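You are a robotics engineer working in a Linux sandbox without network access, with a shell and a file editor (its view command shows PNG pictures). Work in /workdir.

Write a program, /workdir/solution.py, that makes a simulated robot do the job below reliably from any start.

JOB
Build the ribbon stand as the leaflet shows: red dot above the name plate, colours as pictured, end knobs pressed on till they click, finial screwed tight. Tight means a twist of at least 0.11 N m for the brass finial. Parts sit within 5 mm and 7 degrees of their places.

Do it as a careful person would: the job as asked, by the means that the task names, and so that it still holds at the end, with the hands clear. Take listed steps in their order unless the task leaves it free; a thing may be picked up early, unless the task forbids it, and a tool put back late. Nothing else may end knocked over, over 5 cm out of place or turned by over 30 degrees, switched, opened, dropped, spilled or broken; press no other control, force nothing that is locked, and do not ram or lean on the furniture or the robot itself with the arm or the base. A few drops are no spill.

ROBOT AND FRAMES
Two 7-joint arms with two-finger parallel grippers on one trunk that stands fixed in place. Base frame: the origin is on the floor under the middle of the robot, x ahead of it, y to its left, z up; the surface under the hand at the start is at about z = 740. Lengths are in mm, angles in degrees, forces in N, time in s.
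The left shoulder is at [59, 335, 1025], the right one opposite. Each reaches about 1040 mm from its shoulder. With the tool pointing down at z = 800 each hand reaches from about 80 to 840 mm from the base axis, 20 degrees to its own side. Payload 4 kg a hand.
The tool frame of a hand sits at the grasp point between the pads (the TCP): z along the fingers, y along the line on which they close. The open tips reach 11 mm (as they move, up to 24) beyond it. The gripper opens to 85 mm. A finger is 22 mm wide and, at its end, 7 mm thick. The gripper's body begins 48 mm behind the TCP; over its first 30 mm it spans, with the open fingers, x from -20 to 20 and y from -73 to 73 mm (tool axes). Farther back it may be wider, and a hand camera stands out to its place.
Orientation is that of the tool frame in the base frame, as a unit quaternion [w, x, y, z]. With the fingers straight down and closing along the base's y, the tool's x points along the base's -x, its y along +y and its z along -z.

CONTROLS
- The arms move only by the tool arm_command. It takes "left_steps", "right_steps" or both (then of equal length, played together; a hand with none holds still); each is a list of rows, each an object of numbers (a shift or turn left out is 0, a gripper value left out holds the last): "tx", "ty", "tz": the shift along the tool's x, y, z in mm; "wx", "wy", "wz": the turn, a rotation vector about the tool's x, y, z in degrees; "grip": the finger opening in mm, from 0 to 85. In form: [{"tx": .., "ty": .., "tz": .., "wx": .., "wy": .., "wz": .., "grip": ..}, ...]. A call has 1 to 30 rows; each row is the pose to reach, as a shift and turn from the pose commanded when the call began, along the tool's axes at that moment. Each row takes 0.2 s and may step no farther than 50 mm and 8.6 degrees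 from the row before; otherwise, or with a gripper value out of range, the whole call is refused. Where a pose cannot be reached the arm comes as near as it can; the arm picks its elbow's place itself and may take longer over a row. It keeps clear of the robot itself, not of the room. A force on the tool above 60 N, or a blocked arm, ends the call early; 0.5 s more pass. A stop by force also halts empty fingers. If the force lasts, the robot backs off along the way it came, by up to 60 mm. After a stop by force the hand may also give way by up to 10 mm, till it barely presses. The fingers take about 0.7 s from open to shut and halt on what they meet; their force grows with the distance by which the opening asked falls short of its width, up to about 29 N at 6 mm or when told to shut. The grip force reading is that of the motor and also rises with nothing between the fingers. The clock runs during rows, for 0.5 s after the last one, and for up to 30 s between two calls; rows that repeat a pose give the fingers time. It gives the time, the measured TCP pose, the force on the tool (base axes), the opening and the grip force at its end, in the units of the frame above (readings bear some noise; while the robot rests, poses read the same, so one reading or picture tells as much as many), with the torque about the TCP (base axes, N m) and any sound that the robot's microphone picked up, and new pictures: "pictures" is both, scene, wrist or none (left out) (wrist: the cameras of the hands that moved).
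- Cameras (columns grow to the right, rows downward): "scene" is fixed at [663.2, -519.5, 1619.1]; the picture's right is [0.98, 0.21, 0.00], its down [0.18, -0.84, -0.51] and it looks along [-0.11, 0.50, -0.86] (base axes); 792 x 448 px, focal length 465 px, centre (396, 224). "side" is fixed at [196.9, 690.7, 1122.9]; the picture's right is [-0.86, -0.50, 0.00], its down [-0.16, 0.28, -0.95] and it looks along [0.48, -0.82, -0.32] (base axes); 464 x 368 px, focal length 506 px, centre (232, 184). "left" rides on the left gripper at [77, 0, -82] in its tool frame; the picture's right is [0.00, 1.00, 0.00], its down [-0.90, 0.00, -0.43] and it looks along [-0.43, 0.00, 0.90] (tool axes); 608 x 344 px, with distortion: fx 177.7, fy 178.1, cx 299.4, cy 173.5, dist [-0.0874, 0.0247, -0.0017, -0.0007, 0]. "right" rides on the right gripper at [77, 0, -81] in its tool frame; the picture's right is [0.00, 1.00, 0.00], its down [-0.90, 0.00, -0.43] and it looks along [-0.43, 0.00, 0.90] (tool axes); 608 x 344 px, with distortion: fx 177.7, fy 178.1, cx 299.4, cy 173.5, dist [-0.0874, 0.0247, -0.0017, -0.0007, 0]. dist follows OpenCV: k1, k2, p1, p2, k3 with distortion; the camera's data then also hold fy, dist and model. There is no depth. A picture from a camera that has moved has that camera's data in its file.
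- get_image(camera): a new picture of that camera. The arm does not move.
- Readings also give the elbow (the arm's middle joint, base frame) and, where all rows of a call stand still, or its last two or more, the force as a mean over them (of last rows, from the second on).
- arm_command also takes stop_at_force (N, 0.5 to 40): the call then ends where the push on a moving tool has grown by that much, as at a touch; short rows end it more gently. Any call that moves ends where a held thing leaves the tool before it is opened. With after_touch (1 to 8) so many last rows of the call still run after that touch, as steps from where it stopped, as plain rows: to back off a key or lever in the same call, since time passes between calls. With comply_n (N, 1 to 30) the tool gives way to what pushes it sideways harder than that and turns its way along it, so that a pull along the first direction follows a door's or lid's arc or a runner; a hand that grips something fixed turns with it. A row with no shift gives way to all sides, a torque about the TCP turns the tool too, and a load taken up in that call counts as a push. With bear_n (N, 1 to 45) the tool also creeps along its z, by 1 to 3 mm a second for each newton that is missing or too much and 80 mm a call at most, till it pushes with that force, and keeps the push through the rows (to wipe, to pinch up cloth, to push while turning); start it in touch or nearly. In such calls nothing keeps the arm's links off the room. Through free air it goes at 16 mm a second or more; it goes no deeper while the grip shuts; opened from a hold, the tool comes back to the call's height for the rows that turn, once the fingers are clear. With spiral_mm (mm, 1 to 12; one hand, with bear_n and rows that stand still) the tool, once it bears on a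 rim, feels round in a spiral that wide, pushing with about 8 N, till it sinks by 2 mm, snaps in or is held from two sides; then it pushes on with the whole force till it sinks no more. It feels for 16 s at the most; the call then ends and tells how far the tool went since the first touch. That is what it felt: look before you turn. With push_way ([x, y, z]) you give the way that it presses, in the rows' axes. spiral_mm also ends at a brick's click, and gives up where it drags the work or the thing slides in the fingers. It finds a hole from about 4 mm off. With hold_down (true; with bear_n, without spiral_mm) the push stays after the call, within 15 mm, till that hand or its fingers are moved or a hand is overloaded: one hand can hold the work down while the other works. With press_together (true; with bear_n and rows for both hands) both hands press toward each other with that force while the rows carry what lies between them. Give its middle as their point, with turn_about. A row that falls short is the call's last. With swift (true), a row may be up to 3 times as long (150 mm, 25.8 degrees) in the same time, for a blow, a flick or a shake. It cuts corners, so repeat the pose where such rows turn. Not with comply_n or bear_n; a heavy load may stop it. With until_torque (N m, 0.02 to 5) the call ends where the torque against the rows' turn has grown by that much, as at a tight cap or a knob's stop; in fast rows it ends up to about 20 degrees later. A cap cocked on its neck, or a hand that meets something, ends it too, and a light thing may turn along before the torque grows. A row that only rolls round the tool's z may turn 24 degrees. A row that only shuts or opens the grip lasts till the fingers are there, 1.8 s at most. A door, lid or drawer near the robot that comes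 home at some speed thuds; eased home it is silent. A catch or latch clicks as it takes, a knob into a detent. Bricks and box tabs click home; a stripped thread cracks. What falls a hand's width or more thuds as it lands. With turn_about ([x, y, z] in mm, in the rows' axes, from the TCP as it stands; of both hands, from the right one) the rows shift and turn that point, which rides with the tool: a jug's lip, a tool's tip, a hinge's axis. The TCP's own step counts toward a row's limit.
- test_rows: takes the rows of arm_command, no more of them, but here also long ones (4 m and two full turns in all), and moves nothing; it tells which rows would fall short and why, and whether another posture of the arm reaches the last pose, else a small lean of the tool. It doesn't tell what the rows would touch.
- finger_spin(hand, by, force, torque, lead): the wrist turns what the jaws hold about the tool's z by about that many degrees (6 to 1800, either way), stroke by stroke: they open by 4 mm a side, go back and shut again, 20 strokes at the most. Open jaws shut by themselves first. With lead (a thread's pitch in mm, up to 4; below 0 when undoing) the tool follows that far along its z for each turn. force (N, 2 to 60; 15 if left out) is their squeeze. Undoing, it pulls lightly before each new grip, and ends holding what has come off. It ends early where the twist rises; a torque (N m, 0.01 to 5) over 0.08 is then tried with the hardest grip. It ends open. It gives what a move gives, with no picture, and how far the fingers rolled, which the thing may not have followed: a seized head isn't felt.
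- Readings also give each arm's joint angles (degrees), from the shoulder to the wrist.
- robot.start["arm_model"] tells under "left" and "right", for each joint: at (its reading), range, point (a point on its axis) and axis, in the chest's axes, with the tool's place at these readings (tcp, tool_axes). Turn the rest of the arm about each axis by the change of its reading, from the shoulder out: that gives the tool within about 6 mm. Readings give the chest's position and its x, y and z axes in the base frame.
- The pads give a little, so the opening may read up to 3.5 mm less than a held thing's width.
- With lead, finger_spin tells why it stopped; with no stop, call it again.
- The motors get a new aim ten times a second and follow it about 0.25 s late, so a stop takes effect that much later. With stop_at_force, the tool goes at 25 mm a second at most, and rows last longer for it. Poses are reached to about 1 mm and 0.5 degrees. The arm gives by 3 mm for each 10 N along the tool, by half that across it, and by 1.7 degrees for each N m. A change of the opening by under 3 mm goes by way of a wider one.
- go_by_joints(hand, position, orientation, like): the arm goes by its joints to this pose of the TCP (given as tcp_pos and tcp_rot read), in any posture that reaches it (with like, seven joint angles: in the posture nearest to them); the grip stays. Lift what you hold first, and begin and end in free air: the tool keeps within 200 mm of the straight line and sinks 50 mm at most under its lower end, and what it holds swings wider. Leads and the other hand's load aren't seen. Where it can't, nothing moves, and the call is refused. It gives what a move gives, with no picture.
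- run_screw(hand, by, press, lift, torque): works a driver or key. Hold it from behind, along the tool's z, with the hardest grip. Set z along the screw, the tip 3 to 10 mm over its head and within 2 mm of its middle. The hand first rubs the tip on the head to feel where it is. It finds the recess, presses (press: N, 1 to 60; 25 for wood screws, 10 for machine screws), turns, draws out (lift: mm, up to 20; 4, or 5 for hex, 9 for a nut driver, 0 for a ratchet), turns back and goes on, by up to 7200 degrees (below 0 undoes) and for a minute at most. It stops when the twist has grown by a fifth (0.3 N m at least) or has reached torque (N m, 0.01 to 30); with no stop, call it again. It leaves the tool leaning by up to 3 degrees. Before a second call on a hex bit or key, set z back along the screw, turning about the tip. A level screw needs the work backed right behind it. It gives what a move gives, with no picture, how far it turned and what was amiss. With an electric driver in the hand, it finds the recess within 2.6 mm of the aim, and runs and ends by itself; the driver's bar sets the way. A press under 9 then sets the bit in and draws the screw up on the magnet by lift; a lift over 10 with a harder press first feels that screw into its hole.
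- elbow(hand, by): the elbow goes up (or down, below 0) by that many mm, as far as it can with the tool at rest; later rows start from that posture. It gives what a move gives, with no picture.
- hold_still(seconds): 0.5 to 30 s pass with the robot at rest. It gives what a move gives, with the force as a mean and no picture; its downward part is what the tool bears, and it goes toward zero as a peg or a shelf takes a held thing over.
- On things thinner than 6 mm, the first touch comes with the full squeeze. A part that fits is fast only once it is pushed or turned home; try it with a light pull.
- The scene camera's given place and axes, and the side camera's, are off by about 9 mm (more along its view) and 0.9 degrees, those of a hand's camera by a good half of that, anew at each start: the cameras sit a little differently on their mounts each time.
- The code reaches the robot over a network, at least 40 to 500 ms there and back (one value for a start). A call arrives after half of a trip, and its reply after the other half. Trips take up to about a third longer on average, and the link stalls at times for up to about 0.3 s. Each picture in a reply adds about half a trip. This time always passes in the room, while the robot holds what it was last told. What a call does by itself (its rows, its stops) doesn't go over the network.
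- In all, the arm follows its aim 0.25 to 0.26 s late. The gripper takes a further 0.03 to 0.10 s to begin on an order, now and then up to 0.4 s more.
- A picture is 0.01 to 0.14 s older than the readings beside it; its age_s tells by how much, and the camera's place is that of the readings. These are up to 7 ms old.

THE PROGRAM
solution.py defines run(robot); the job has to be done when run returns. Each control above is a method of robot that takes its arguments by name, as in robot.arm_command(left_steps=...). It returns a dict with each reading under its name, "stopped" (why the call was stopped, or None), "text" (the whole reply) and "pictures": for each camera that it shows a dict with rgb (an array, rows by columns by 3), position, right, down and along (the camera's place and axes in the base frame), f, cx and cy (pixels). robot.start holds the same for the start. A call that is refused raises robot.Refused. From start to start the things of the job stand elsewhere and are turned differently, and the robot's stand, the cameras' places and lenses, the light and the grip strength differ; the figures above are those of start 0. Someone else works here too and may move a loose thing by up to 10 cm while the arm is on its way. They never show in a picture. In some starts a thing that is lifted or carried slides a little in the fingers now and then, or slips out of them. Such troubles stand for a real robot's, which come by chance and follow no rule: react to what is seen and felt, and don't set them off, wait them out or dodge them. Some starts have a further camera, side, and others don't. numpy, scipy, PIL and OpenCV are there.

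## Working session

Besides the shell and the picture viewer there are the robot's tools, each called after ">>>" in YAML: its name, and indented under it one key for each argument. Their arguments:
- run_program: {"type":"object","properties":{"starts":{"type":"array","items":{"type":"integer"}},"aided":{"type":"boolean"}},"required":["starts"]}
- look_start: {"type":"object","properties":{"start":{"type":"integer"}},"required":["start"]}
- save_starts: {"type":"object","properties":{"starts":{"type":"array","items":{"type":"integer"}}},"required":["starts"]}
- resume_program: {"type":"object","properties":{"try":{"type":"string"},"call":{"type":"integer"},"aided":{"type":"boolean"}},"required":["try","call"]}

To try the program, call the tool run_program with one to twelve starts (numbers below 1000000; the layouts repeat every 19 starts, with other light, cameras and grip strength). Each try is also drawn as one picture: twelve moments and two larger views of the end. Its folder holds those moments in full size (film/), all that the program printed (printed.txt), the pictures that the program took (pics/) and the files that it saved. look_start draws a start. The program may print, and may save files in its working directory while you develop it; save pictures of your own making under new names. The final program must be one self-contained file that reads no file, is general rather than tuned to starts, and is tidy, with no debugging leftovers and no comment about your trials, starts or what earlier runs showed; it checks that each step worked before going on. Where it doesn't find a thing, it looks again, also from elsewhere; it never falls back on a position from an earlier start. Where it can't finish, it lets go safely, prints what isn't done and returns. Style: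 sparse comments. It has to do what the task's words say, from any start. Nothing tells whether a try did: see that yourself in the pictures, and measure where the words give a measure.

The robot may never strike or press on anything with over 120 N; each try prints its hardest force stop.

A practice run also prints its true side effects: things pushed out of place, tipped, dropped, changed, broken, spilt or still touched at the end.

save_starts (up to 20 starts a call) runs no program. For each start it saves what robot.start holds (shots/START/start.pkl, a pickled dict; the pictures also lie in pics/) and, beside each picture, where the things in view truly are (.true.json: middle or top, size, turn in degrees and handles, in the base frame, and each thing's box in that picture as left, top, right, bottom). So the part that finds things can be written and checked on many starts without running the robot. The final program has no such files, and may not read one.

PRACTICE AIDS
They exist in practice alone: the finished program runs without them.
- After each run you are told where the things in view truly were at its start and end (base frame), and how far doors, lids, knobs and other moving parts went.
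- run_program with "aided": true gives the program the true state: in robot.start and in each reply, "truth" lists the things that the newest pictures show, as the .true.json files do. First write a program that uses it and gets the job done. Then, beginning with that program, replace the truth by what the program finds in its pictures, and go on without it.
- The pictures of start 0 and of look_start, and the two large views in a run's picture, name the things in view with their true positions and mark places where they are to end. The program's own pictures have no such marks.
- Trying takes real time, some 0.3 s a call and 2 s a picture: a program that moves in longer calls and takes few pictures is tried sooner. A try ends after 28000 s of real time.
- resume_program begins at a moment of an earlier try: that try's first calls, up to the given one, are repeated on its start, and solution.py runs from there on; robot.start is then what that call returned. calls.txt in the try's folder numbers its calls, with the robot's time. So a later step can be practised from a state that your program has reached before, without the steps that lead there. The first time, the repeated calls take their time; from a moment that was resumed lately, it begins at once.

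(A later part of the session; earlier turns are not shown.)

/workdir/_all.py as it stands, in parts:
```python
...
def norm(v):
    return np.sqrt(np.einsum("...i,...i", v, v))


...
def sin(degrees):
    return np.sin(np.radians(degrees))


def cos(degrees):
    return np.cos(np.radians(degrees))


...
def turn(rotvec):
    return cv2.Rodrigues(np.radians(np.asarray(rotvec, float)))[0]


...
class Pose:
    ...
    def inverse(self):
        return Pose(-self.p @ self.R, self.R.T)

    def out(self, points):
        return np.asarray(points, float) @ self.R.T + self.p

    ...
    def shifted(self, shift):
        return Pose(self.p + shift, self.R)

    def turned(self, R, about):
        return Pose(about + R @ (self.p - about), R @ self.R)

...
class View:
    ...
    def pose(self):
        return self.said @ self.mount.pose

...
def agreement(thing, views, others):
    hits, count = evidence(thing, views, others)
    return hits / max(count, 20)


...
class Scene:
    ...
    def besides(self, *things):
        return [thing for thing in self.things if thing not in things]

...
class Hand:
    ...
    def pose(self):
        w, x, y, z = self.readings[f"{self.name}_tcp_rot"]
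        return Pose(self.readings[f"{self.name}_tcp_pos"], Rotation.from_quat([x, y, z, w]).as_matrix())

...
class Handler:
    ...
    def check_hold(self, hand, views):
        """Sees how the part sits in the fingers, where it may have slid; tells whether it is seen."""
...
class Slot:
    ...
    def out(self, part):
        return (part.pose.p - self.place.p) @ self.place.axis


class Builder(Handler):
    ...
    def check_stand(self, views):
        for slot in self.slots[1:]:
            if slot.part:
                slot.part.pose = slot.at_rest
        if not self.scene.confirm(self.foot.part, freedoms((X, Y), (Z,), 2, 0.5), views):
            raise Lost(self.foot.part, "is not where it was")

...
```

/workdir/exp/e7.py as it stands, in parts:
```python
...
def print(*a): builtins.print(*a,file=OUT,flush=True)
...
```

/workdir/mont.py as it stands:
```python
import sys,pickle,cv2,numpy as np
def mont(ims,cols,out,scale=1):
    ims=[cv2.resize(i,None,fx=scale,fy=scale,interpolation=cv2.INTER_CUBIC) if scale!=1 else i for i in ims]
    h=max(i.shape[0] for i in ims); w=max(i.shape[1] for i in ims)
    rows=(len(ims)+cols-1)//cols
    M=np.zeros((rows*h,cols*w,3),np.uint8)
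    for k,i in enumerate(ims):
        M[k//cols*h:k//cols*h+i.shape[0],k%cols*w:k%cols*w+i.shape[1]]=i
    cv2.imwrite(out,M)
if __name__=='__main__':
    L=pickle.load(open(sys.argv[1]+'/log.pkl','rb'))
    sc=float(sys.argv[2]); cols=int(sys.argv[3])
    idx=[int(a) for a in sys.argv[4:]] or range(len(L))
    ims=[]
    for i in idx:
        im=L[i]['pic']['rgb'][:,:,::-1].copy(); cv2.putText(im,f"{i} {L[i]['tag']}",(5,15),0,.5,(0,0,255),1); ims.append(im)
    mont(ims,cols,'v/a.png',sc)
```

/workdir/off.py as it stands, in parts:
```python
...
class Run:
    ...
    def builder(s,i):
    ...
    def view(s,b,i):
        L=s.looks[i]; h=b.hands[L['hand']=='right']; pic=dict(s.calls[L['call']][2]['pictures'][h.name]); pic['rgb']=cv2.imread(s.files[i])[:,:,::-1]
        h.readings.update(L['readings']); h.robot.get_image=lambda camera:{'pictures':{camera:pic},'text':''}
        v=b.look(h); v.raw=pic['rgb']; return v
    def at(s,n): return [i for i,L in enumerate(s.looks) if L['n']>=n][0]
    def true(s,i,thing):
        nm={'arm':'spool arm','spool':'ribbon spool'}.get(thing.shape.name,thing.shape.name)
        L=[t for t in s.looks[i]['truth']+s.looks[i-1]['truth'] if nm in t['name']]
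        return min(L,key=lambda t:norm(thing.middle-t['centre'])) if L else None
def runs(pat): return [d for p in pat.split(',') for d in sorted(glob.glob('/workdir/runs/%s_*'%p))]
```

```bash
cd /workdir; cat slips.py; cat off.py; cat dev.py | head -70; for n in 010 011 013 016 017; do python3 slips.py $n | cut -c1-170; done
```

```text
import pickle,glob,sys,numpy as np,re
for p in sys.argv[1].split(','):
  for d in sorted(glob.glob('runs/%s_*'%p)):
    L=open(d+'/dev.txt').read().split('\n'); calls=None
    for k,l in enumerate(L):
        if 'slipped' in l:
            calls=calls or pickle.load(open(d+'/log.pkl','rb'))[0]
            n=int(l.split()[0]); what=l.split(' slipped')[0].split()[-1]; nm={'arm':'spool arm','spool':'ribbon spool'}.get(what,what)
            c=calls[n-1]; h='left' if 'left_steps' in c[1] else 'right'; p=np.array(c[2][h+'_tcp_pos'])
            prev=[x for x in L[:k] if re.match(r' *%d '%n,x)][0].split()
            print(d[5:],what,prev[3],'tcp',p.round(),'rows',len(c[1].get(h+'_steps',[])),(c[2]['stopped'] or '')[:18])
            old={tuple(t['centre']) for cc in calls[:n-1] for t in cc[2].get('truth') or [] if nm in t['name']}; tr=[]
            for cc in calls[n-1:n+25]:
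                for t in cc[2].get('truth') or []:
                    if nm in t['name'] and min(np.linalg.norm(np.array(t['centre'])-o) for o in old)>8:
                        old.add(tuple(t['centre'])); tr.append('%.0fs %s t%d'%(cc[2]['clock']-c[2]['clock'],list(map(int,t['centre'])),t['tilt']))
            print('    ',' | '.join(tr[:6]))
from dev import *
BY={s.name:s for s in(FOOT,POST,HOLDER,LEAFLET,ARM,SPOOL,KNOB,FINIAL)}
class Dummy:
    class Refused(Exception): pass
class Run:
    def __init__(s,d):
        s.d=d=d if '/' in d else '/workdir/runs/'+d; s.calls,s.looks=pickle.load(open(d+'/log.pkl','rb'))
        s.files=[f for f in sorted(glob.glob(d+'/pics/*.png'),key=lambda f:int(f.split('/')[-1].split('_')[0])) if '/000_' not in f]
        s.who={};slot=None
        for l in open(d+'/dev.txt'):
            if '=====' in l: slot=l.split('=====')[1].strip()
            if '  pic ' in l: s.who[int(l.split('#')[1])]=(l.split()[4].split('<')[-1],slot)
    def builder(s,i):
        L=s.looks[i]; r=Dummy(); r.start=L['readings']; b=Builder(r)
        b.scene.things=T=[Thing(BY[n],Pose(p,R),c) for n,p,R,c in L['things']]
        p,half,yaw=L['table']; b.scene.table=Table(p[:2],2*half,yaw)
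        for sl,k in zip(b.slots,L['slots']): sl.part=None if k is None else T[k]; sl.done=k is not None
        if 'hosts' in L:
            for t,k in zip(T,L['hosts']): t.host=None if k is None else T[k]
            for sl,f in zip(b.slots,L['fast']): sl.fast=f
            b.scene.missing=[Thing(BY[n],Pose(p,R),c) for n,p,R,c in L['missing']]
        else:
            for sl in b.slots[1:]:
                if sl.part: sl.part.host=sl.host.part; sl.fast=True
            for t in T:
                if t.shape is ARM and b.scene.one(HOLDER).distance(t.pose.p)<0: t.host=b.scene.one(HOLDER)
        for h,(k,p,R,lever) in zip(b.hands,L['hands']):
            h.mount.pose=Pose(p,R); h.mount.lever=lever
            if k is not None: h.load=T[k]; h.hold=h.pose.inverse()@h.load.pose; h.width=h.opening
        return b
    def view(s,b,i):
        L=s.looks[i]; h=b.hands[L['hand']=='right']; pic=dict(s.calls[L['call']][2]['pictures'][h.name]); pic['rgb']=cv2.imread(s.files[i])[:,:,::-1]
        h.readings.update(L['readings']); h.robot.get_image=lambda camera:{'pictures':{camera:pic},'text':''}
        v=b.look(h); v.raw=pic['rgb']; return v
    def at(s,n): return [i for i,L in enumerate(s.looks) if L['n']>=n][0]
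    def true(s,i,thing):
        nm={'arm':'spool arm','spool':'ribbon spool'}.get(thing.shape.name,thing.shape.name)
        L=[t for t in s.looks[i]['truth']+s.looks[i-1]['truth'] if nm in t['name']]
        return min(L,key=lambda t:norm(thing.middle-t['centre'])) if L else None
def runs(pat): return [d for p in pat.split(',') for d in sorted(glob.glob('/workdir/runs/%s_*'%p))]
import glob,pickle,sys,time
SRC=''.join(open(f).read() for f in sorted(glob.glob('/workdir/src/*.py')))
open('/workdir/_all.py','w').write(SRC)
from _all import *
import _all
from mont import mont
np.set_printoptions(precision=2,suppress=True,linewidth=200)
SH={'foot':FOOT,'post':POST,'spool arm':ARM,'ribbon spool':SPOOL,'knob':KNOB,'finial':FINIAL,'holder':HOLDER}
NAME={id(v):k for k,v in SH.items()}
def true_things(T):
    out=[]
    for t in T:
        for k,s in SH.items():
            if k in t['name'] and t['tilt']<3:
                th=Thing(s,Pose(vec(*t['centre'][:2],t['foot_top_z'][0]),turn(t['yaw']*Z)),t['name'].split()[1] if s is SPOOL else None); out.append(th)
    return out
def tcp(st,h):
    q=st[h+'_tcp_rot']; return Pose(st[h+'_tcp_pos'],Rotation.from_quat([q[1],q[2],q[3],q[0]]).as_matrix())
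def mkview(e,mounts):
    v=View(e['pic'],mounts[e['cam']],[gripper(tcp(e['state'],h),e['state'][h+'_grip_width']) for h in('left','right')],tcp(e['state'],e['cam']) if e['cam'] in('left','right') else None); v.raw=e['pic']['rgb']; return v
def overlay(v,things,sc=2,box=None,others=None,col=(0,0,255)):
    im=cv2.resize(getattr(v,'raw',v.rgb).astype(np.uint8)[:,:,::-1],None,fx=sc,fy=sc,interpolation=cv2.INTER_CUBIC)
    for t in things:
        P,uv,n=v.edges(t,things if others is None else others)
        for p in uv: cv2.circle(im,tuple(np.int32(((p+.5)*sc-.5)*16)),12,col,-1,cv2.LINE_AA,4)
    if box is not None:
        b=np.int32(np.maximum(np.array(box),0)*sc); im=im[b[1]:b[3],b[0]:b[2]]
    return im
def around(v,p,r):
    c=v.project(np.asarray(p,float)); return (c[0]-r,c[1]-r,c[0]+r,c[1]+r)
def ortho(v,pose,u,w,ur,wr,o,sc=4,grid=10):
    a,b=np.meshgrid(np.arange(ur[0],ur[1],1/sc),np.arange(wr[1],wr[0],-1/sc))
    im=sample(v.raw.astype(np.float32),v.project(pose.out(o+a[...,None]*u+b[...,None]*w))).astype(np.uint8)[:,:,::-1].copy()
    for x in np.arange(np.ceil(ur[0]/grid)*grid,ur[1],grid):
        for y in np.arange(np.ceil(wr[0]/grid)*grid,wr[1],grid):
            c=(int(round((x-ur[0])*sc)),int(round((wr[1]-y)*sc))); cv2.drawMarker(im,c,(255,0,0),0,5,1)
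            if x==np.ceil(ur[0]/grid)*grid: cv2.putText(im,str(int(y)),(0,c[1]-2),0,.35,(0,0,255))
    return im
SETS=sorted(glob.glob('/workdir/runs/007_*')+glob.glob('/workdir/runs/009_*'))
def dataset(d):
    L=pickle.load(open(d+'/log.pkl','rb'))
    mounts={c:Mount() for c in('left','right')}
    T={}
    for e in L:
        for t in e['truth'] or []: T[t['name'],round(t['centre'][0]/1),round(t['centre'][1]/1)]=t
    V=[mkview(e,mounts) for e in L if e['tag']=='survey']
    return V,true_things(T.values()),mounts,[t for t in T.values() if 'leaf' in t['name']]
010_start2 finial move<travel<insert tcp [ 617. -164.  958.] rows 15 stopped in row 8 (
     0s [650, -151, 755] t74
011_start5 spool move<shift<pick_up tcp [ 364. -324.  821.] rows 11 stopped in row 10 
     
013_start14 knob move<travel<mount tcp [ 370. -141.  834.] rows 30 stopped in row 11 
     0s [317, -140, 754] t90 | 57s [317, -139, 817] t90
013_start2 knob move<travel<mount tcp [ 518. -150.  873.] rows 30 stopped in row 24 
     0s [-468, -501, 50] t144 | 5s [-677, -584, 14] t90
013_start2 knob move<travel<mount tcp [ 581. -203.  855.] rows 30 stopped in row 18 
     0s [543, -180, 750] t180
013_start5 arm move<travel<mount tcp [ 326. -169.  912.] rows 30 stopped in row 27 
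     0s [456, -337, 748] t90
016_start1 arm arm tcp [482. 299. 894.] rows 12 
     0s [476, 444, 748] t90
016_start1 spool red tcp [ 471. -116.  831.] rows 12 
     0s [474, -120, 755] t0 | 60s [473, -120, 820] t0
016_start1 spool red tcp [ 482. -109.  835.] rows 18 
     
016_start1 spool red tcp [503. -70. 846.] rows 30 
     0s [531, -38, 768] t90 | 59s [530, -39, 834] t90 | 62s [534, -49, 850] t92
016_start1 spool pink tcp [348.  10. 914.] rows 16 
     0s [351, 10, 755] t0 | 57s [350, 10, 821] t0
016_start1 spool pink tcp [ 524.   84. 1136.] rows 30 
     0s [660, 119, 755] t180 | 61s [659, 119, 819] t180
016_start1 spool pink tcp [555. 405. 965.] rows 20 
     0s [568, 397, 755] t180 | 56s [569, 397, 820] t180
016_start1 spool pink tcp [557. 355. 855.] rows 10 
     0s [568, 364, 755] t180 | 58s [567, 365, 821] t180
016_start1 knob knob tcp [489. 188. 902.] rows 30 
     0s [426, 167, 750] t180
016_start1 knob knob tcp [349. 196. 860.] rows 11 
     0s [366, 185, 754] t90
016_start1 knob knob tcp [ 396.   57. 1008.] rows 30 
     0s [356, -45, 750] t180
016_start10 arm arm tcp [500. 316. 926.] rows 8 
     0s [523, 290, 778] t90
016_start10 arm arm tcp [551. 166. 898.] rows 24 
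     0s [683, 102, 747] t90
016_start11 post post tcp [ 528.   30. 1019.] rows 17 
     0s [575, -7, 798] t88
016_start12 post post tcp [444. 124. 994.] rows 20 
     0s [502, 274, 761] t94 | 44s [502, 274, 826] t94 | 51s [442, 115, 961] t1 | 53s [442, 116, 913] t0 | 56s [443, 117, 893] t0
016_start12 arm arm tcp [ 291.   49. 1032.] rows 18 
     0s [257, 114, 748] t90
016_start12 spool gold tcp [ 470. -106.  866.] rows 22 
     0s [453, -8, 768] t90
016_start12 spool blue tcp [ 484.  197. 1072.] rows 13 
     56s [522, 206, 819] t0 | 62s [451, 232, 916] t88
016_start12 knob knob tcp [ 509.  194. 1074.] rows 18 
     
016_start13 finial finial tcp [ 577.    3. 1019.] rows 22 
     0s [579, -101, 755] t90
016_start13 spool blue tcp [298. -30. 956.] rows 21 
     0s [473, -566, 15] t180
016_start15 arm arm tcp [ 397.  -10. 1033.] rows 24 
     0s [459, 177, 748] t90
016_start16 arm arm tcp [516. 231. 904.] rows 18 
     0s [555, 132, 748] t90 | 58s [593, 349, 855] t0 | 64s [585, 63, 969] t89
016_start16 knob knob tcp [ 430. -151.  916.] rows 18 
     0s [245, 165, 10] t0
016_start16 knob knob tcp [ 695. -112.  841.] rows 9 
     0s [719, -113, 750] t180
016_start16 knob knob tcp [ 378. -224.  925.] rows 22 
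     0s [533, -76, 754] t87
016_start17 arm arm tcp [580. 158. 969.] rows 30 
     0s [628, 63, 759] t90
016_start3 spool red tcp [ 334. -189.  856.] rows 20 
     0s [308, -188, 755] t0
016_start3 spool red tcp [ 331. -196.  848.] rows 18 stopped in row 8 (
     
016_start3 spool gold tcp [ 614. -345.  921.] rows 15 
     0s [603, -377, 755] t0
016_start3 spool pink tcp [ 401.  -54. 1028.] rows 30 
     0s [355, -144, 755] t0
016_start3 knob knob tcp [ 466. -128.  851.] rows 28 
     0s [650, -121, 754] t87 | 65s [445, -211, 816] t0
016_start4 post move<travel<mount tcp [ 434.  100. 1023.] rows 21 stopped in row 15 
     0s [227, 54, 754] t90
016_start7 post post tcp [ 568.   64. 1014.] rows 23 
     0s [452, 21, 760] t90 | 70s [451, 17, 820] t90
016_start7 spool raise_elbow<travel<mount tcp [ 388. -469. 1111.] rows 0 
     
016_start7 spool blue tcp [ 578.  129. 1102.] rows 27 
     0s [252, -284, 768] t90
016_start7 spool blue tcp [ 598.   25. 1037.] rows 26 
     0s [663, 18, 768] t90
016_start9 knob knob tcp [590. 205. 857.] rows 30 
     0s [681, 175, 754] t90 | 61s [380, -7, 816] t0 | 68s [586, 189, 853] t88
016_start9 knob knob tcp [552. -43. 973.] rows 29 
     0s [770, -329, 754] t90 | 62s [769, -330, 819] t90
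017_start10 arm arm tcp [499. 316. 927.] rows 8 
     0s [418, 329, 748] t90
017_start10 spool pick_up<fetch<mount tcp [ 464. -233.  827.] rows 11 stopped in row 11 
     
017_start10 spool pink tcp [ 403.  -57. 1088.] rows 27 
     0s [318, -170, 755] t0 | 65s [319, -170, 820] t0
017_start11 post post tcp [ 483.   49. 1025.] rows 17 
     0s [391, -94, 760] t93 | 61s [391, -94, 824] t94 | 67s [418, -320, 816] t90
017_start12 post post tcp [444. 124. 994.] rows 20 
     0s [543, 318, 754] t90 | 44s [542, 319, 819] t90 | 50s [438, 116, 912] t0 | 58s [439, 117, 895] t1
017_start12 finial finial tcp [ 511.  -32. 1009.] rows 12 
     0s [522, -82, 757] t131
017_start13 finial finial tcp [ 543.  -26. 1012.] rows 23 
     0s [527, -166, 754] t90
017_start15 finial move<travel<mount tcp [ 660. -198.  907.] rows 19 stopped in row 10 
     0s [624, -284, 755] t74
017_start15 finial finial tcp [ 517. -107. 1017.] rows 23 
     0s [499, -88, 769] t131
017_start16 arm arm tcp [469. 254. 903.] rows 18 
     0s [515, 217, 748] t90 | 56s [594, 348, 853] t1 | 63s [586, 63, 969] t89
017_start16 knob knob tcp [540. 288. 959.] rows 17 
     0s [948, 44, 24] t69 | 4s [813, -241, 14] t90
017_start17 spool gold tcp [ 345. -137.  949.] rows 21 
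     0s [363, -186, 768] t90
017_start17 knob knob tcp [590. 194. 899.] rows 21 
     0s [622, 175, 750] t180
017_start18 post post tcp [526. -39. 991.] rows 22 
     0s [552, 5, 860] t0 | 44s [551, 5, 925] t0 | 46s [515, -21, 915] t0 | 53s [514, -20, 895] t0 | 59s [514, -20, 860] t0
017_start18 knob knob tcp [ 530. -151.  918.] rows 27 
     0s [532, -63, 762] t180
017_start18 knob knob tcp [ 653.  -94. 1016.] rows 16 
     0s [796, -152, 750] t180 | 73s [795, -151, 815] t179
017_start2 spool gold tcp [564. 106. 934.] rows 29 
     0s [532, 56, 761] t15
017_start4 spool gold tcp [ 612. -170.  921.] rows 18 
     0s [567, -140, 755] t0
017_start4 spool pink tcp [ 502. -162.  866.] rows 16 
     0s [488, -158, 755] t0 | 63s [488, -159, 821] t0
017_start4 knob feel<set_down<put_aside tcp [642. 202. 786.] rows 9 stopped in row 8 (
     0s [643, 168, 750] t0 | 60s [645, 168, 816] t0 | 66s [580, 142, 851] t89
017_start7 post post tcp [ 569.   64. 1013.] rows 23 
     0s [495, -110, 754] t90
017_start7 spool blue tcp [432. 122. 973.] rows 27 
     0s [367, 43, 755] t0 | 68s [367, 43, 821] t0
017_start7 spool pick_up<fetch<mount tcp [491. -33. 825.] rows 11 stopped in row 11 
     69s [492, -29, 821] t0
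017_start7 knob move<travel<mount tcp [375. 127. 861.] rows 30 stopped in row 10 
     0s [324, 60, 750] t180
017_start8 spool red tcp [ 423. -266.  860.] rows 8 
     0s [438, -229, 764] t22
```

```bash
cd /workdir && cat lg.sh; for s in 4 10 11 13 16 17; do echo "== $s"; grep -E "TROUBLE|DEVDROP|REFIND|AGAIN|PINCH" runs/017_start$s/dev.txt | cut -c1-170 | head -14; done; grep -c AGAIN runs/017_*/dev.txt | tr '\n' ' '
```

```text
# usage: lg.sh run pattern from to
awk -v a=${3:-0} -v b=${4:-9999} '$1>=a && $1<=b' runs/$1/dev.txt | grep -E "$2" | sed -E 's/ \((left|right) hand\)//; s/  +/ /g; s/\[ /[/g' | cut -d' ' -f2,4- | cut -c1-${W:-170}
== 4
 211  690.5 DEVDROP gold spool
 211  695.2 TROUBLE the gold spool slipped out of the fingers
 231  745.1 REFIND gold spool True [ 567.1 -140.7  755. ] [0. 0. 1.] ERR [ 0.1 -0.7  0. ] yaw -48.0/-0.0 tilt 0/0.0
 286  881.8 DEVDROP pink spool
 286  886.7 TROUBLE the pink spool slipped out of the fingers
 304  933.0 REFIND pink spool True [ 487.6 -158.9  755. ] [-0. -0.  1.] ERR [-0.4 -0.9  0. ] yaw -21.0/-0.0 tilt 0/0.0
 332 1002.1 TROUBLE the knob was not between the fingers
 350 1051.6 REFIND knob True [465.   35.9 750.5] [0. 0. 1.] ERR [-0.  -0.1  0.5] yaw -96.0/0.0 tilt 0/0.0
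 396 1159.3 TROUBLE it does not go on
 402 1175.8 TROUBLE the knob slipped out of the fingers
 419 1220.7 REFIND knob True [642.7 168.  750.5] [0. 0. 1.] ERR [-0.3  0.   0.5] yaw 91.0/0.0 tilt 0/0.0
 531 1490.4 AGAIN blue spool
== 10
  75  171.0 TROUBLE the finial was not between the fingers
  95  218.4 REFIND finial True [ 699.3 -213.3  758. ] [0. 0. 1.] ERR [ 0.3 -0.3  0. ] yaw -13.0/0.0 tilt 0/0.0
 134  468.3 DEVDROP arm
 134  471.1 TROUBLE the arm slipped out of the fingers
 152  516.0 REFIND arm True [418.2 328.2 747.6] [ 0.2 -1.   0. ] ERR [ 0.2 -0.8 -0.4] yaw -170.0/-79.8 tilt 90/89.6
 247  742.3 TROUBLE the red spool slipped out of the fingers
 266  789.7 REFIND red spool True [ 462.8 -229.7  755. ] [ 0. -0.  1.] ERR [-0.2  0.3  0. ] yaw 99.0/-0.0 tilt 0/0.0
 341  976.0 DEVDROP pink spool
 341  983.3 TROUBLE the pink spool slipped out of the fingers
 358 1025.3 REFIND pink spool True [ 317.7 -170.1  755. ] [ 0. -0.  1.] ERR [-0.3 -0.1  0. ] yaw -50.0/-0.0 tilt 0/0.0
== 11
  38   86.3 DEVDROP post
  38   92.3 TROUBLE the left hand did not get through (out of reach)
  56  123.5 TROUBLE the post had to be put down where it was
  66  142.3 REFIND post True [469. 242. 848.] [-0.  0.  1.] ERR [-0. -0.  0.] yaw 0.0/0.9 tilt 0/0.0
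  75  164.9 DEVDROP post
  75  169.5 TROUBLE the post slipped out of the fingers
  85  190.3 REFIND post True [391.2 -92.9 761.3] [-0.8 -0.7 -0. ] ERR [0.2 1.1 1.3] yaw -49.0/-48.7 tilt 93/92.8
  92  214.7 REFIND knob True [ 501.1 -194.2  750.5] [0. 0. 1.] ERR [ 0.1 -0.2  0.5] yaw -157.0/0.0 tilt 0/0.0
  92  214.7 PICK post right grip PINCH w40 out [0. 0. 1.] tool [-0.2 -0.2 -1. ] [472.2 -21.7 766.6]
== 13
  74  183.2 DEVDROP finial
  74  189.1 TROUBLE the finial slipped out of the fingers
  93  236.8 REFIND finial False [542.9 -28.9 998.8] [0.  0.2 1. ] ERR [ 15.9 137.1 244.8] yaw 17.0/112.8 tilt 90/9.0
 116  305.1 REFIND finial True [ 526.9 -165.6  755.2] [-0.3  1.  -0. ] ERR [-0.1  0.4  1.2] yaw 17.0/-47.2 tilt 90/92.6
 116  305.1 TROUBLE no hand can bring it
 126  341.2 TROUBLE no hand can bring it
 137  376.7 TROUBLE no hand can bring it
 147  410.5 TROUBLE no hand can bring it
 158  446.9 TROUBLE no hand can bring it
 169  482.9 TROUBLE no hand can bring it
 180  519.6 TROUBLE no hand can bring it
== 16
  48  110.9 AGAIN post
 112  423.6 DEVDROP arm
 112  428.2 TROUBLE the arm slipped out of the fingers
 129  470.1 REFIND arm True [515.6 216.8 747.8] [ 0.9 -0.5 -0. ] ERR [ 0.6 -0.2 -0.2] yaw -120.0/150.5 tilt 90/90.3
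 332  957.2 DEVDROP knob
 332  961.7 TROUBLE the knob slipped out of the fingers
 357 1026.4 REFIND knob True [629.7   8.9 765.2] [-1.  -0.1 -0.1] ERR [-77.3  58.9  15.2] yaw -127.0/14.3 tilt 0/94.3
 381 1083.5 TROUBLE the knob is not where it was
 400 1129.3 REFIND knob False [627.8   7.5 765.1] [-1.  -0.1 -0.1] ERR [-79.2  57.5  15.1] yaw -127.0/11.9 tilt 0/95.3
 425 1197.4 REFIND knob False [627.8   7.5 765.1] [-1.  -0.1 -0.1] ERR [-79.2  57.5  15.1] yaw -127.0/11.9 tilt 0/95.3
 451 1258.7 TROUBLE no such part is to be seen
 468 1304.0 REFIND knob False [627.8   7.5 765.1] [-1.  -0.1 -0.1] ERR [ 39.8 -42.5 -88.9] yaw -170.0/11.9 tilt 92/95.3
 485 1348.6 REFIND knob False [627.8   7.5 765.1] [-1.  -0.1 -0.1] ERR [ 39.8 -42.5 -88.9] yaw -170.0/11.9 tilt 92/95.3
 485 1348.6 TROUBLE no such part is to be seen
== 17
 158  557.1 AGAIN arm for the gold spool
 233  746.4 DEVDROP gold spool
 233  752.8 TROUBLE the gold spool slipped out of the fingers
 251  797.9 REFIND gold spool True [ 363.  -186.4  768.7] [ 1. -0. -0.] ERR [-0.  -0.4  0.7] yaw -91.0/178.1 tilt 90/90.7
 276  870.3 TROUBLE the blue spool is not where it was
 295  919.7 REFIND blue spool True [ 652.4 -344.   755. ] [0. 0. 1.] ERR [0.4 0.  0. ] yaw 41.0/0.0 tilt 0/0.0
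 421 1235.2 DEVDROP knob
 421 1240.6 TROUBLE the knob slipped out of the fingers
 440 1288.3 REFIND knob True [621.3 174.8 750.5] [ 0. -0. -1.] ERR [-0.7 -0.2  0.5] yaw 150.0/-180.0 tilt 180/180.0
runs/017_start10/dev.txt:0 runs/017_start11/dev.txt:0 runs/017_start12/dev.txt:0 runs/017_start13/dev.txt:0 runs/017_start15/dev.txt:0 runs/017_start16/dev.txt:1 runs/017_start17/dev.txt:1 runs/017_start18/dev.txt:0 runs/017_start2/dev.txt:1 runs/017_start4/dev.txt:1 runs/017_start7/dev.txt:0 runs/017_start8/dev.txt:0 
```

```bash
cd /workdir && W=200 sh lg.sh 017_start4 . 322 403 | grep -v "pic \|look_from\|^[0-9.]* *$" | cut -c1-190 | tail -75
```

```text
350 REFIND knob True [465. 35.9 750.5] [0. 0. 1.] ERR [-0. -0.1 0.5] yaw -96.0/0.0 tilt 0/0.0
350 ===== knob for the red spool
350 PICK knob left grip 0 [626.5 251. 740. ]
351 l grip<pick_up<fetch [378.5 -51.2 820.6] n2 off [-0.1 0.5 0.5] 0.1 el 55 F [-0.2 -0.1 -0.4] w 52.2 
352 l move<travel<pick_up [620.3 249.7 832.1] n14 off [0.3 0.4 -1.1] 0.4 el 118 F [-0.4 -0.5 0.8] w 52.2 
353 confirm knob True agree 1.00/67 moved 0.3 0.0 ERR [0.2 -0. 0.5] yaw -84.0/0.0 tilt 0/0.0
354 l move<grasp<pick_up [619.7 249. 811.8] n4 off [0. -0.2 -1.4] 0.4 el 126 F [0.1 -0.2 0. ] w 52.2 
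355 l feel<grasp<pick_up [619.9 249. 767.9] n10 off [0.2 -0.2 -0.3] 0.2 el 133 F [-0.2 0.4 0.6] w 52.2 
356 l grip<grasp<pick_up [619.9 249. 767.7] n2 off [0.1 -0.1 -0.4] 0.5 el 137 F [0.1 0.1 -0.2] w 28.5 
357 l pick_up<fetch<mount [619.4 249.4 833.3] n11 off [-0.4 0.3 0.4] 0.3 el 120 F [0. 0.1 0.4] w 27.2 
358 l move<travel<mount [580.7 158.4 859.9] n20 off [-0.1 -0.4 -0.4] 0.2 el 10 F [0.4 1.2 0.2] w 27.2 
358 load ERR [-0.2 11.3 -0. ] yaw 2.0/3.8 tilt 93/89.0
359 r move<travel<watch [460.3 38.5 861.1] n17 off [0.6 -1.2 -0.2] 0.5 el 83 F [0.2 0.3 0.8] w 80.2 
360 l grip<mount<do [580.3 158.4 859.7] n2 off [-0.4 -0.2 -0.4] 0.1 el 10 F [-0.5 0.4 0.5] w 27.2 
362 confirm foot True agree 0.74/406 moved 0.7 0.1 ERR [0.6 -0.5 0. ] yaw -90.0/-89.8 tilt 0/0.0
362 seat arm for the red spool True agree 0.41/76 out -0.1 ERR [0.5 -0.6 -0.7] yaw -10.0/90.1 tilt 92/92.5
362 hold knob agree 0.47/67 moved 5.9 1.4 ERR [0.3 17.2 -1.2] yaw 2.0/-0.8 tilt 93/90.3
363 l move<offer<mount [580.2 135.2 825.8] n9 off [-0.7 2.3 1. ] 0.2 el 7 F [-0.3 3.3 1.3] w 27.2 ['heard: snap']
363 load ERR [0.2 17.2 -0.3] yaw 2.0/3.7 tilt 92/89.0
364 l feel<slide<push_home [580.2 135.3 825.9] n19 off [-0.1 27.5 0.6] 0.2 el 9 F [-1.5 1.5 -0.2] w 27.2 row 4: FSTOP 
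365 l wiggle<push_home<offer [580.2 135.1 825.8] n28 off [0. -0.2 -0.1] 0.2 el 9 F [0. 2.7 0.6] w 27.2 
366 l move<shift<wiggle [580.4 135.5 825.9] n3 off [0.2 -0.7 -0.2] 0.1 el 9 F [-1.1 0.8 -0.2] w 27.2 
366 load ERR [0.4 17.5 -0.2] yaw 1.0/4.0 tilt 92/88.9
367 l feel<slide<push_home [580.7 135.2 826.3] n19 off [0.3 27. 0.8] 0.3 el 7 F [-0.8 1.6 0.2] w 27.2 row 4: FSTOP 
368 l wiggle<push_home<offer [580.6 134.7 826.2] n28 off [-0.1 -0.5 -0.1] 0.1 el 8 F [-1.3 2.8 -0.2] w 27.2 
369 l move<shift<wiggle [580.3 134.9 826.3] n3 off [0.1 -1.1 0.1] 0.1 el 8 F [-0.7 1.7 0.3] w 27.2 
369 load ERR [0.3 16.9 -0.9] yaw 1.0/4.5 tilt 91/88.7
370 l feel<slide<push_home [580.4 134.9 826.4] n19 off [0.1 26.6 0.6] 0.1 el 8 F [-0.6 0.5 -1.8] w 27.2 row 5: FSTOP 
371 l feel<slide<offer [580.5 143.3 826.2] n6 off [0.1 0.3 -0.2] 0.1 el 11 F [0. -0.4 -0.1] w 27.2 
372 l move<mount<do [581.7 158.9 860.5] n6 off [0.9 0.1 0.2] 0.1 el 10 F [-0.2 0.4 0.1] w 27.2 ['heard: pop']
372 load ERR [-0.3 16.7 0.7] yaw -1.0/-1.3 tilt 81/90.4
374 confirm foot True agree 0.75/407 moved 0.2 0.2 ERR [0.4 -0.4 0. ] yaw -90.0/-89.6 tilt 0/0.0
374 seat arm for the red spool True agree 0.47/75 out 0.5 ERR [-0.3 -9. -0.5] yaw -15.0/90.4 tilt 93/94.0
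374 hold knob agree 0.53/67 moved 0.1 0.1 ERR [-0.3 17.6 0.8] yaw -1.0/-1.5 tilt 81/90.4
375 l move<offer<mount [580. 136.7 824.6] n9 off [0.2 3.3 1.7] 0.2 el 9 F [-0.5 4.7 3.9] w 27.2 ['heard: snap']
375 load ERR [0.1 17.6 -0.4] yaw 1.0/3.6 tilt 91/89.1
376 l feel<slide<push_home [580. 135.1 824.8] n20 off [-0.2 27.2 0.7] 0.1 el 7 F [0.5 0.5 0.3] w 27.2 row 4: FSTOP 
377 l wiggle<push_home<offer [580.1 135. 825.3] n28 off [0.1 -0.1 0.5] 0.0 el 7 F [-0.1 3.3 0.4] w 27.2 
378 l move<shift<wiggle [580.5 135.2 824.8] n3 off [0.5 -0.8 -0.4] 0.3 el 4 F [-1.2 1. 2. ] w 27.2 
378 load ERR [-0.4 17.1 -0.1] yaw 1.0/2.9 tilt 92/89.3
379 l feel<slide<push_home [580.5 135.3 824.7] n19 off [0.1 26.9 0.2] 0.1 el 4 F [-0.6 0. 0.9] w 27.2 row 4: FSTOP 
380 l wiggle<push_home<offer [580.8 135. 825.1] n28 off [0.3 -0.3 0.4] 0.2 el 9 F [-0.4 2.9 0.6] w 27.2 
381 l move<shift<wiggle [580.7 135.1 825.3] n3 off [0.2 -1. 0.2] 0.1 el 9 F [-0.3 1. 0.2] w 27.2 
381 load ERR [-0.2 17. -0.7] yaw 1.0/3.4 tilt 92/89.1
382 l feel<slide<push_home [580.8 135.1 825.3] n19 off [0. 26.6 0.5] 0.1 el 9 F [-0.4 0.4 -0.4] w 27.2 row 5: FSTOP 
383 l feel<slide<offer [580.8 143.4 825.1] n6 off [0.1 0.2 -0.2] 0.1 el 8 F [0.2 0.8 0.7] w 27.2 
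384 l move<mount<do [581.2 158.2 859.7] n6 off [0.4 -0.6 -0.6] 0.4 el 11 F [-0.2 0.3 -0.4] w 27.2 ['heard: pop']
384 load ERR [0.2 16.9 1. ] yaw -2.0/-2.5 tilt 79/90.6
386 confirm foot True agree 0.72/407 moved 0.2 0.0 ERR [0.4 -0.6 0. ] yaw -90.0/-89.6 tilt 0/0.0
386 seat arm for the red spool True agree 0.45/75 out 1.3 ERR [-0.3 -10.4 -0.7] yaw -16.0/90.4 tilt 93/94.3
386 hold knob agree 0.47/67 moved 0.0 0.0 ERR [0.2 16.9 1. ] yaw -2.0/-2.5 tilt 79/90.6
387 l move<offer<mount [580.9 136.8 824.5] n9 off [1.2 2.8 2. ] 0.4 el 9 F [0.5 4.2 3.9] w 27.2 ['heard: snap']
387 load ERR [0.1 17.7 -0.5] yaw 0.0/3.8 tilt 91/89.1
388 l feel<slide<push_home [581. 135.5 824.8] n20 off [-0.1 27.8 0.8] 0.2 el 6 F [0. 0.3 0.2] w 27.2 row 5: FSTOP 
389 l wiggle<push_home<offer [581. 135.4 825.1] n28 off [0. -0.1 0.3] 0.3 el 7 F [-0.2 1.1 1.5] w 27.2 
390 l move<shift<wiggle [581.5 135.6 825.2] n3 off [0.6 -0.8 -0.3] 0.1 el 6 F [-0.7 0.7 1.1] w 27.2 
390 load ERR [-0.4 17.5 0.2] yaw 0.0/2.8 tilt 92/89.3
391 l feel<slide<push_home [581.4 135.5 825.3] n19 off [-0. 27.3 0.4] 0.2 el 6 F [-1.3 0.1 0.2] w 27.2 row 4: FSTOP 
392 l wiggle<push_home<offer [581.7 135. 825.6] n28 off [0.3 -0.5 0.3] 0.2 el 8 F [-0.7 2.6 1.2] w 27.2 
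393 l move<shift<wiggle [581.6 135.1 825.7] n3 off [0.3 -1.1 -0.2] 0.1 el 4 F [-1. 1.6 -0.4] w 27.2 
393 load ERR [-0.3 17. -0.3] yaw 0.0/3.3 tilt 92/89.2
394 l feel<slide<push_home [581.7 135.1 825.8] n19 off [0. 26.8 0.5] 0.1 el 4 F [0.1 1.2 -0.3] w 27.2 row 5: FSTOP 
395 l feel<slide<offer [581.3 142.9 825.7] n6 off [-0.3 -0.1 -0.1] 0.1 el 9 F [-0.9 -0.9 -0.4] w 27.2 
396 l move<mount<do [580.6 158.1 861. ] n6 off [-0.2 -0.7 0.7] 0.3 el 9 F [-0.3 -0.4 0.2] w 26.7 ['heard: pop']
396 load ERR [-0.4 16.8 1.3] yaw -4.0/-2.6 tilt 75/90.7
396 TROUBLE it does not go on
397 r raise_elbow<travel<park [460.4 38.3 861.5] el 19 F [0.4 -0.3 0.1] w 80.2 
398 r move<travel<park [392.1 -471.9 1111.9] n17 off [2.1 -1.9 1.9] 0.1 el 42 F [0. 0.4 -0.4] w 80.2 
399 l move<travel<set_down [641.5 197.9 827.1] n28 off [-0.4 0.1 0.4] 0.4 el 71 F [0.6 0.5 0. ] w 26.7 
399 load ERR [-0.4 2.1 16.9] yaw 172.0/-105.0 tilt 15/0.4
400 hold knob agree 0.86/42 moved 6.5 0.4 ERR [0.6 -2.4 12.2] yaw 172.0/-105.0 tilt 15/0.1
401 l move<set_down<put_aside [642.3 201.7 810.9] n4 off [0.4 -0.6 -0.5] 0.2 el 72 F [0.5 -0.4 -0.6] w 26.7 
401 load ERR [-0.5 -2.6 12. ] yaw 172.0/-104.8 tilt 15/0.1
402 l feel<set_down<put_aside [642. 202.3 786.2] n9 off [0.1 0. 13.8] 0.2 el 74 F [0.9 -0.4 -0.4] w 0.0 row 8: the held thing left the tool 
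402 TROUBLE the knob slipped out of the fingers
```

```bash
cd /workdir && cat ev.py; python3 - <<'E'
import glob,re,numpy as np,collections
A=collections.defaultdict(list)
for d in sorted(glob.glob('runs/01[1367]_*')):
    for l in open(d+'/dev.txt'):
        m=re.match(r' *(\d+) +\S+ hold (.*) agree (\S+)/(\d+) moved (\S+) (\S+) ERR \[(.*?)\] yaw \S+ tilt (\d+)/(\S+)',l)
        if m:
            e=np.array(m[7].split(),float); k=m[2].split()[-1]
            A[k].append((float(m[3]),int(m[4])))
            if float(m[5])>2.5 or np.linalg.norm(e)>2.5 or float(m[6])>4: print(d[5:],m[1],m[2],m[3],m[4],'moved',m[5],m[6],'err',e,m[8],m[9])
for k,v in A.items(): print(k,len(v),np.percentile([a for a,_ in v],[0,2,10,50,90]).round(2))
E
```

```text
"""events in runs: loose things moved, slides, slips"""
import pickle,sys,glob,re,numpy as np
for d in sorted(glob.glob('runs/%s_*'%sys.argv[1])):
    calls,looks=pickle.load(open(d+'/log.pkl','rb')); known={}; print(d[5:])
    last=None
    for l in open(d+'/dev.txt'):
        if 'PICK' in l: last=None; what=l.split('PICK')[1].split('[')[0]
        if ' hold ' in l: last=None
        m=re.search(r'load ERR \[(.*?)\].*tilt (\S+)/(\S+)',l)
        if m:
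            e=np.array(m[1].split(),float)
            if (np.linalg.norm(e)>2.8 or abs(float(m[2])-float(m[3]))>3) and (last is None or np.linalg.norm(e-last)>2): print('   slide',what,' '.join(l.split()))
            last=e
        if 'TROUBLE' in l: print('  ',' '.join(l.split())[:150])
011_start1 166 arm 0.63 78 moved 3.1 0.1 err [ 0.5 -0.2  0.1] 91 90.4
011_start16 90 arm 0.64 122 moved 3.5 1.0 err [-0.4 -0.3  0.4] 90 88.9
011_start16 129 arm 0.57 137 moved 3.8 0.6 err [-0.5 -0.3 -0.1] 90 88.9
011_start3 88 arm 0.57 123 moved 2.6 0.8 err [-0.3 -0.2  0. ] 90 89.0
011_start3 114 arm 0.53 113 moved 3.0 1.3 err [-0.1 -1.   0.5] 90 88.6
011_start3 140 arm 0.62 131 moved 2.7 0.2 err [ 0.3 -0.7 -1.1] 90 90.1
011_start3 227 gold spool 0.66 102 moved 4.7 2.2 err [-0.5  0.2 -0.4] 89 90.6
011_start4 51 foot 0.89 134 moved 2.3 1.2 err [-0.7 -1.  -2.2] 0 1.1
011_start4 214 red spool 0.43 189 moved 3.5 2.6 err [-0.   4.5  0.1] 90 93.5
011_start4 222 red spool 0.58 206 moved 3.6 3.8 err [-0.5  1.1  0.7] 87 87.1
011_start5 129 arm 0.63 126 moved 3.5 2.0 err [-0.1  1.4  0.1] 90 87.8
011_start6 38 foot 0.78 136 moved 3.2 0.7 err [ 0.3 -2.1 -3.4] 0 0.9
011_start6 182 arm 0.48 132 moved 3.6 0.5 err [ 0.1 -1.2 -0.7] 90 89.8
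013_start18 38 foot 0.72 136 moved 3.4 1.9 err [-0.5 -0.9 -3. ] 0 1.5
013_start18 153 arm 0.50 121 moved 2.6 0.9 err [ 0.3 -0.2 -0.8] 89 88.0
013_start6 39 foot 0.77 136 moved 3.5 0.0 err [ 0.5  2.3 -2.2] 0 0.2
016_start1 39 foot 0.87 137 moved 2.6 0.3 err [-0.6  2.9 -1.7] 0 0.6
016_start1 58 post 0.54 196 moved 0.6 0.1 err [-0.2  0.1 14.7] 1 0.6
016_start1 70 post 0.53 195 moved 0.8 0.3 err [-0.2 -0.1 15.2] 0 0.2
016_start10 39 foot 0.84 112 moved 2.3 4.2 err [-0.3 -1.5 -1.5] 0 4.2
016_start10 184 arm 0.58 96 moved 2.6 0.9 err [ 0.6 -1.5 -0.4] 89 89.8
016_start10 206 arm 0.58 105 moved 2.6 1.4 err [-0.3 -0.7 -0. ] 88 87.6
016_start11 40 post 0.34 124 moved 4.5 1.7 err [-5.3  0.1 32.8] 5 1.8
016_start11 45 post 0.38 116 moved 2.0 2.5 err [-9.1  0.6 34.2] 7 2.3
016_start11 50 post 0.38 118 moved 0.6 0.2 err [-7.1  0.2 34.9] 10 0.2
016_start13 63 foot 0.88 135 moved 2.9 1.1 err [ 0.5  2.2 -2.8] 0 1.3
016_start15 183 arm 0.72 104 moved 3.1 0.0 err [-0.2 -0.1 -0.4] 89 89.3
016_start16 121 arm 0.52 98 moved 2.7 0.9 err [ 0.1 -0.3 -0.3] 89 88.2
016_start16 163 arm 0.58 102 moved 2.7 0.7 err [-0.4  0.1 -0.5] 90 88.5
016_start17 39 foot 0.93 114 moved 3.8 0.2 err [ 0.1  1.  -4.1] 0 0.1
016_start7 39 foot 0.71 138 moved 2.9 0.3 err [-0.6  1.2 -2.4] 0 0.3
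017_start10 280 red spool 0.76 194 moved 6.5 0.2 err [-0.   0.3 -0.1] 90 89.0
017_start11 40 post 0.34 132 moved 5.9 0.6 err [-7.1 -0.5 26.5] 7 0.2
017_start11 45 post 0.33 132 moved 0.6 0.2 err [-7.3 -0.4 25.9] 7 0.3
017_start11 50 post 0.32 132 moved 0.0 0.0 err [-7.1 -0.9 26.1] 8 0.3
017_start12 62 post 0.79 145 moved 4.7 0.4 err [-0.  -0.2 -0.8] 0 0.1
017_start13 39 foot 0.93 136 moved 3.2 1.3 err [-0.1  1.1 -1.4] 0 1.3
017_start16 141 arm 0.66 103 moved 2.8 0.8 err [-0.   0.4 -0.3] 88 88.2
017_start17 39 foot 0.93 114 moved 3.4 0.3 err [-0.1  1.1 -3.3] 0 0.4
017_start18 38 foot 0.73 136 moved 3.3 2.1 err [-0.2 -0.8 -2.9] 1 2.2
017_start18 434 knob 0.92 36 moved 3.5 1.2 err [-0.6  0.2  0.7] 90 89.1
017_start2 42 post 0.95 190 moved 5.4 1.0 err [-0.3 -0.2 -0.4] 1 1.1
017_start4 57 post 0.93 199 moved 3.2 0.5 err [-0.1  0.   0.1] 0 0.3
017_start4 153 arm 0.61 101 moved 4.8 2.1 err [ 0.  -1.1 -0.2] 86 86.7
017_start4 362 knob 0.47 67 moved 5.9 1.4 err [ 0.3 17.2 -1.2] 93 90.3
017_start4 374 knob 0.53 67 moved 0.1 0.1 err [-0.3 17.6  0.8] 81 90.4
017_start4 386 knob 0.47 67 moved 0.0 0.0 err [ 0.2 16.9  1. ] 79 90.6
017_start4 400 knob 0.86 42 moved 6.5 0.4 err [ 0.6 -2.4 12.2] 15 0.1
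017_start7 39 foot 0.74 137 moved 2.3 0.9 err [-0.2  0.6 -2.5] 0 0.8
017_start7 81 post 0.87 82 moved 0.5 0.2 err [-0.4  1.   2.6] 0 0.2
017_start8 136 arm 0.60 104 moved 2.6 2.2 err [-0.3 -0.9 -0.4] 89 91.1
foot 22 [0.68 0.69 0.71 0.78 0.93]
post 50 [0.32 0.33 0.38 0.87 0.94]
finial 35 [0.44 0.46 0.51 0.63 0.73]
arm 185 [0.37 0.47 0.51 0.6  0.67]
spool 111 [0.43 0.5  0.56 0.66 0.79]
knob 110 [0.39 0.41 0.47 0.62 0.76]
```

```bash
cd /workdir && cat r.sh && cat > hold.py <<'E'
from off import *
import re,collections
K=int(sys.argv[1]); rng=np.random.default_rng(K); res=collections.defaultdict(list); t0=time.process_time(); N=0
for d in runs('016,017')[K::2]:
    R=Run(d); L=open(d+'/dev.txt').read().split('\n')
    for k,l in enumerate(L):
        m=re.match(r' *(\d+) +\S+ hold (.*) agree',l)
        if not m or m[2]=='foot': continue
        n=int(m[1]); i=R.at(n); ids=[j for j in (i-1,i) if R.looks[j]['n']>=n-1]
        if 'start11' in d and m[2]=='post': continue
        if rng.random()>0.45 and not (m[2]=='knob' and '017_start4' in d): continue
        b=R.builder(i); V=[R.view(b,j) for j in ids]; h=[h for h in b.hands if h.load][0]; part=h.load; t=R.true(i,part); p0=part.pose
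        try:
            if len(ids)>1: b.check_stand(V)
        except Trouble: pass
        for size in (0,1):
            x,y,z=h.pose.R.T; a=rng.uniform(0,360); r=size*rng.uniform(4,13)
            if size and norm(p0.out(part.shape.length/2*Z)-t['centre'])>4: continue
            part.pose=p0.turned(turn(size*rng.normal(0,4)*y),h.pose.p).shifted(r*(cos(a)*x+sin(a)*z)); h.hold=h.pose.inverse()@part.pose
            ok=b.check_hold(h,V); e=norm(part.middle-t['centre']); N+=1
            res[part.shape.name,size,len(ids)].append(ok and e<2.6)
            if not(ok and e<2.6) and len(ids)>1: print(d[14:],n,part,size,ok,'r %.0f err %.1f'%(r,e),'ag %.2f'%agreement(part,V,b.scene.besides(part)))
print({k:'%d/%d'%(sum(v),len(v)) for k,v in sorted(res.items())},'%.2f s each'%((time.process_time()-t0)/N))
E
sh r.sh hold.py | tail -40 | cut -c1-400
```

```text
export OMP_NUM_THREADS=1; (python3 $1 0 > o0 2>&1 & sleep 1; python3 $1 1 > o1 2>&1; wait); cat o0 o1
016_start16 42 post 1 True r 13 err 13.6 ag 0.42
016_start16 142 arm 1 True r 8 err 8.9 ag 0.35
016_start16 274 blue spool 1 True r 7 err 6.5 ag 0.37
016_start3 96 arm 1 True r 8 err 4.9 ag 0.48
016_start3 116 arm 1 True r 10 err 10.8 ag 0.40
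016_start3 497 knob 1 True r 9 err 3.8 ag 0.57
016_start7 193 arm 1 True r 11 err 13.0 ag 0.54
016_start7 255 gold spool 1 True r 5 err 3.1 ag 0.47
017_start10 57 post 1 True r 13 err 7.9 ag 0.69
017_start10 394 knob 1 True r 8 err 6.7 ag 0.61
017_start10 466 knob 1 True r 8 err 12.3 ag 0.35
017_start17 355 knob 1 True r 11 err 5.1 ag 0.37
017_start17 405 knob 1 False r 12 err 12.4 ag 0.11
017_start17 467 knob 1 True r 6 err 5.8 ag 0.33
017_start2 66 finial 1 True r 5 err 3.8 ag 0.49
017_start2 207 red spool 1 True r 13 err 6.3 ag 0.41
017_start7 152 arm 1 True r 12 err 7.3 ag 0.56
017_start7 173 arm 1 True r 11 err 10.5 ag 0.40
017_start7 256 gold spool 1 True r 11 err 7.9 ag 0.57
{('arm', 0, 2): '14/14', ('arm', 1, 2): '7/14', ('finial', 0, 2): '1/1', ('finial', 1, 2): '0/1', ('knob', 0, 1): '3/3', ('knob', 0, 2): '10/10', ('knob', 1, 1): '1/3', ('knob', 1, 2): '4/10', ('post', 0, 2): '4/5', ('post', 1, 2): '1/3', ('spool', 0, 2): '17/17', ('spool', 1, 2): '10/16'} 0.21 s each
016_start10 184 arm 1 True r 8 err 10.2 ag 0.38
016_start10 206 arm 1 True r 7 err 9.9 ag 0.52
016_start12 360 gold spool 1 True r 12 err 3.3 ag 0.55
016_start12 474 knob 1 True r 12 err 13.6 ag 0.41
016_start17 184 arm 1 True r 10 err 11.1 ag 0.39
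016_start9 336 knob 1 True r 11 err 10.6 ag 0.55
017_start11 136 finial 1 True r 11 err 3.3 ag 0.40
017_start11 236 arm 1 True r 13 err 8.4 ag 0.44
017_start11 301 blue spool 1 True r 11 err 6.8 ag 0.38
017_start11 393 knob 1 True r 13 err 30.5 ag 0.42
017_start16 271 blue spool 1 True r 13 err 6.9 ag 0.36
017_start18 455 knob 1 True r 10 err 9.2 ag 0.50
017_start4 362 knob 0 True r 0 err 17.2 ag 0.47
017_start4 374 knob 0 True r 0 err 16.7 ag 0.53
017_start4 386 knob 0 True r 0 err 17.0 ag 0.47
017_start4 431 knob 1 True r 11 err 10.6 ag 0.49
017_start4 482 knob 1 True r 7 err 9.4 ag 0.47
017_start4 506 knob 1 False r 10 err 9.5 ag 0.14
017_start8 158 arm 1 True r 13 err 12.4 ag 0.38
{('arm', 0, 2): '18/18', ('arm', 1, 2): '13/18', ('finial', 0, 2): '2/2', ('finial', 1, 2): '1/2', ('knob', 0, 1): '2/3', ('knob', 0, 2): '11/14', ('knob', 1, 1): '1/2', ('knob', 1, 2): '4/11', ('post', 0, 1): '1/1', ('post', 0, 2): '1/1', ('post', 1, 1): '0/1', ('post', 1, 2): '1/1', ('spool', 0, 2): '9/9', ('spool', 1, 2): '6/9'} 0.21 s each
```

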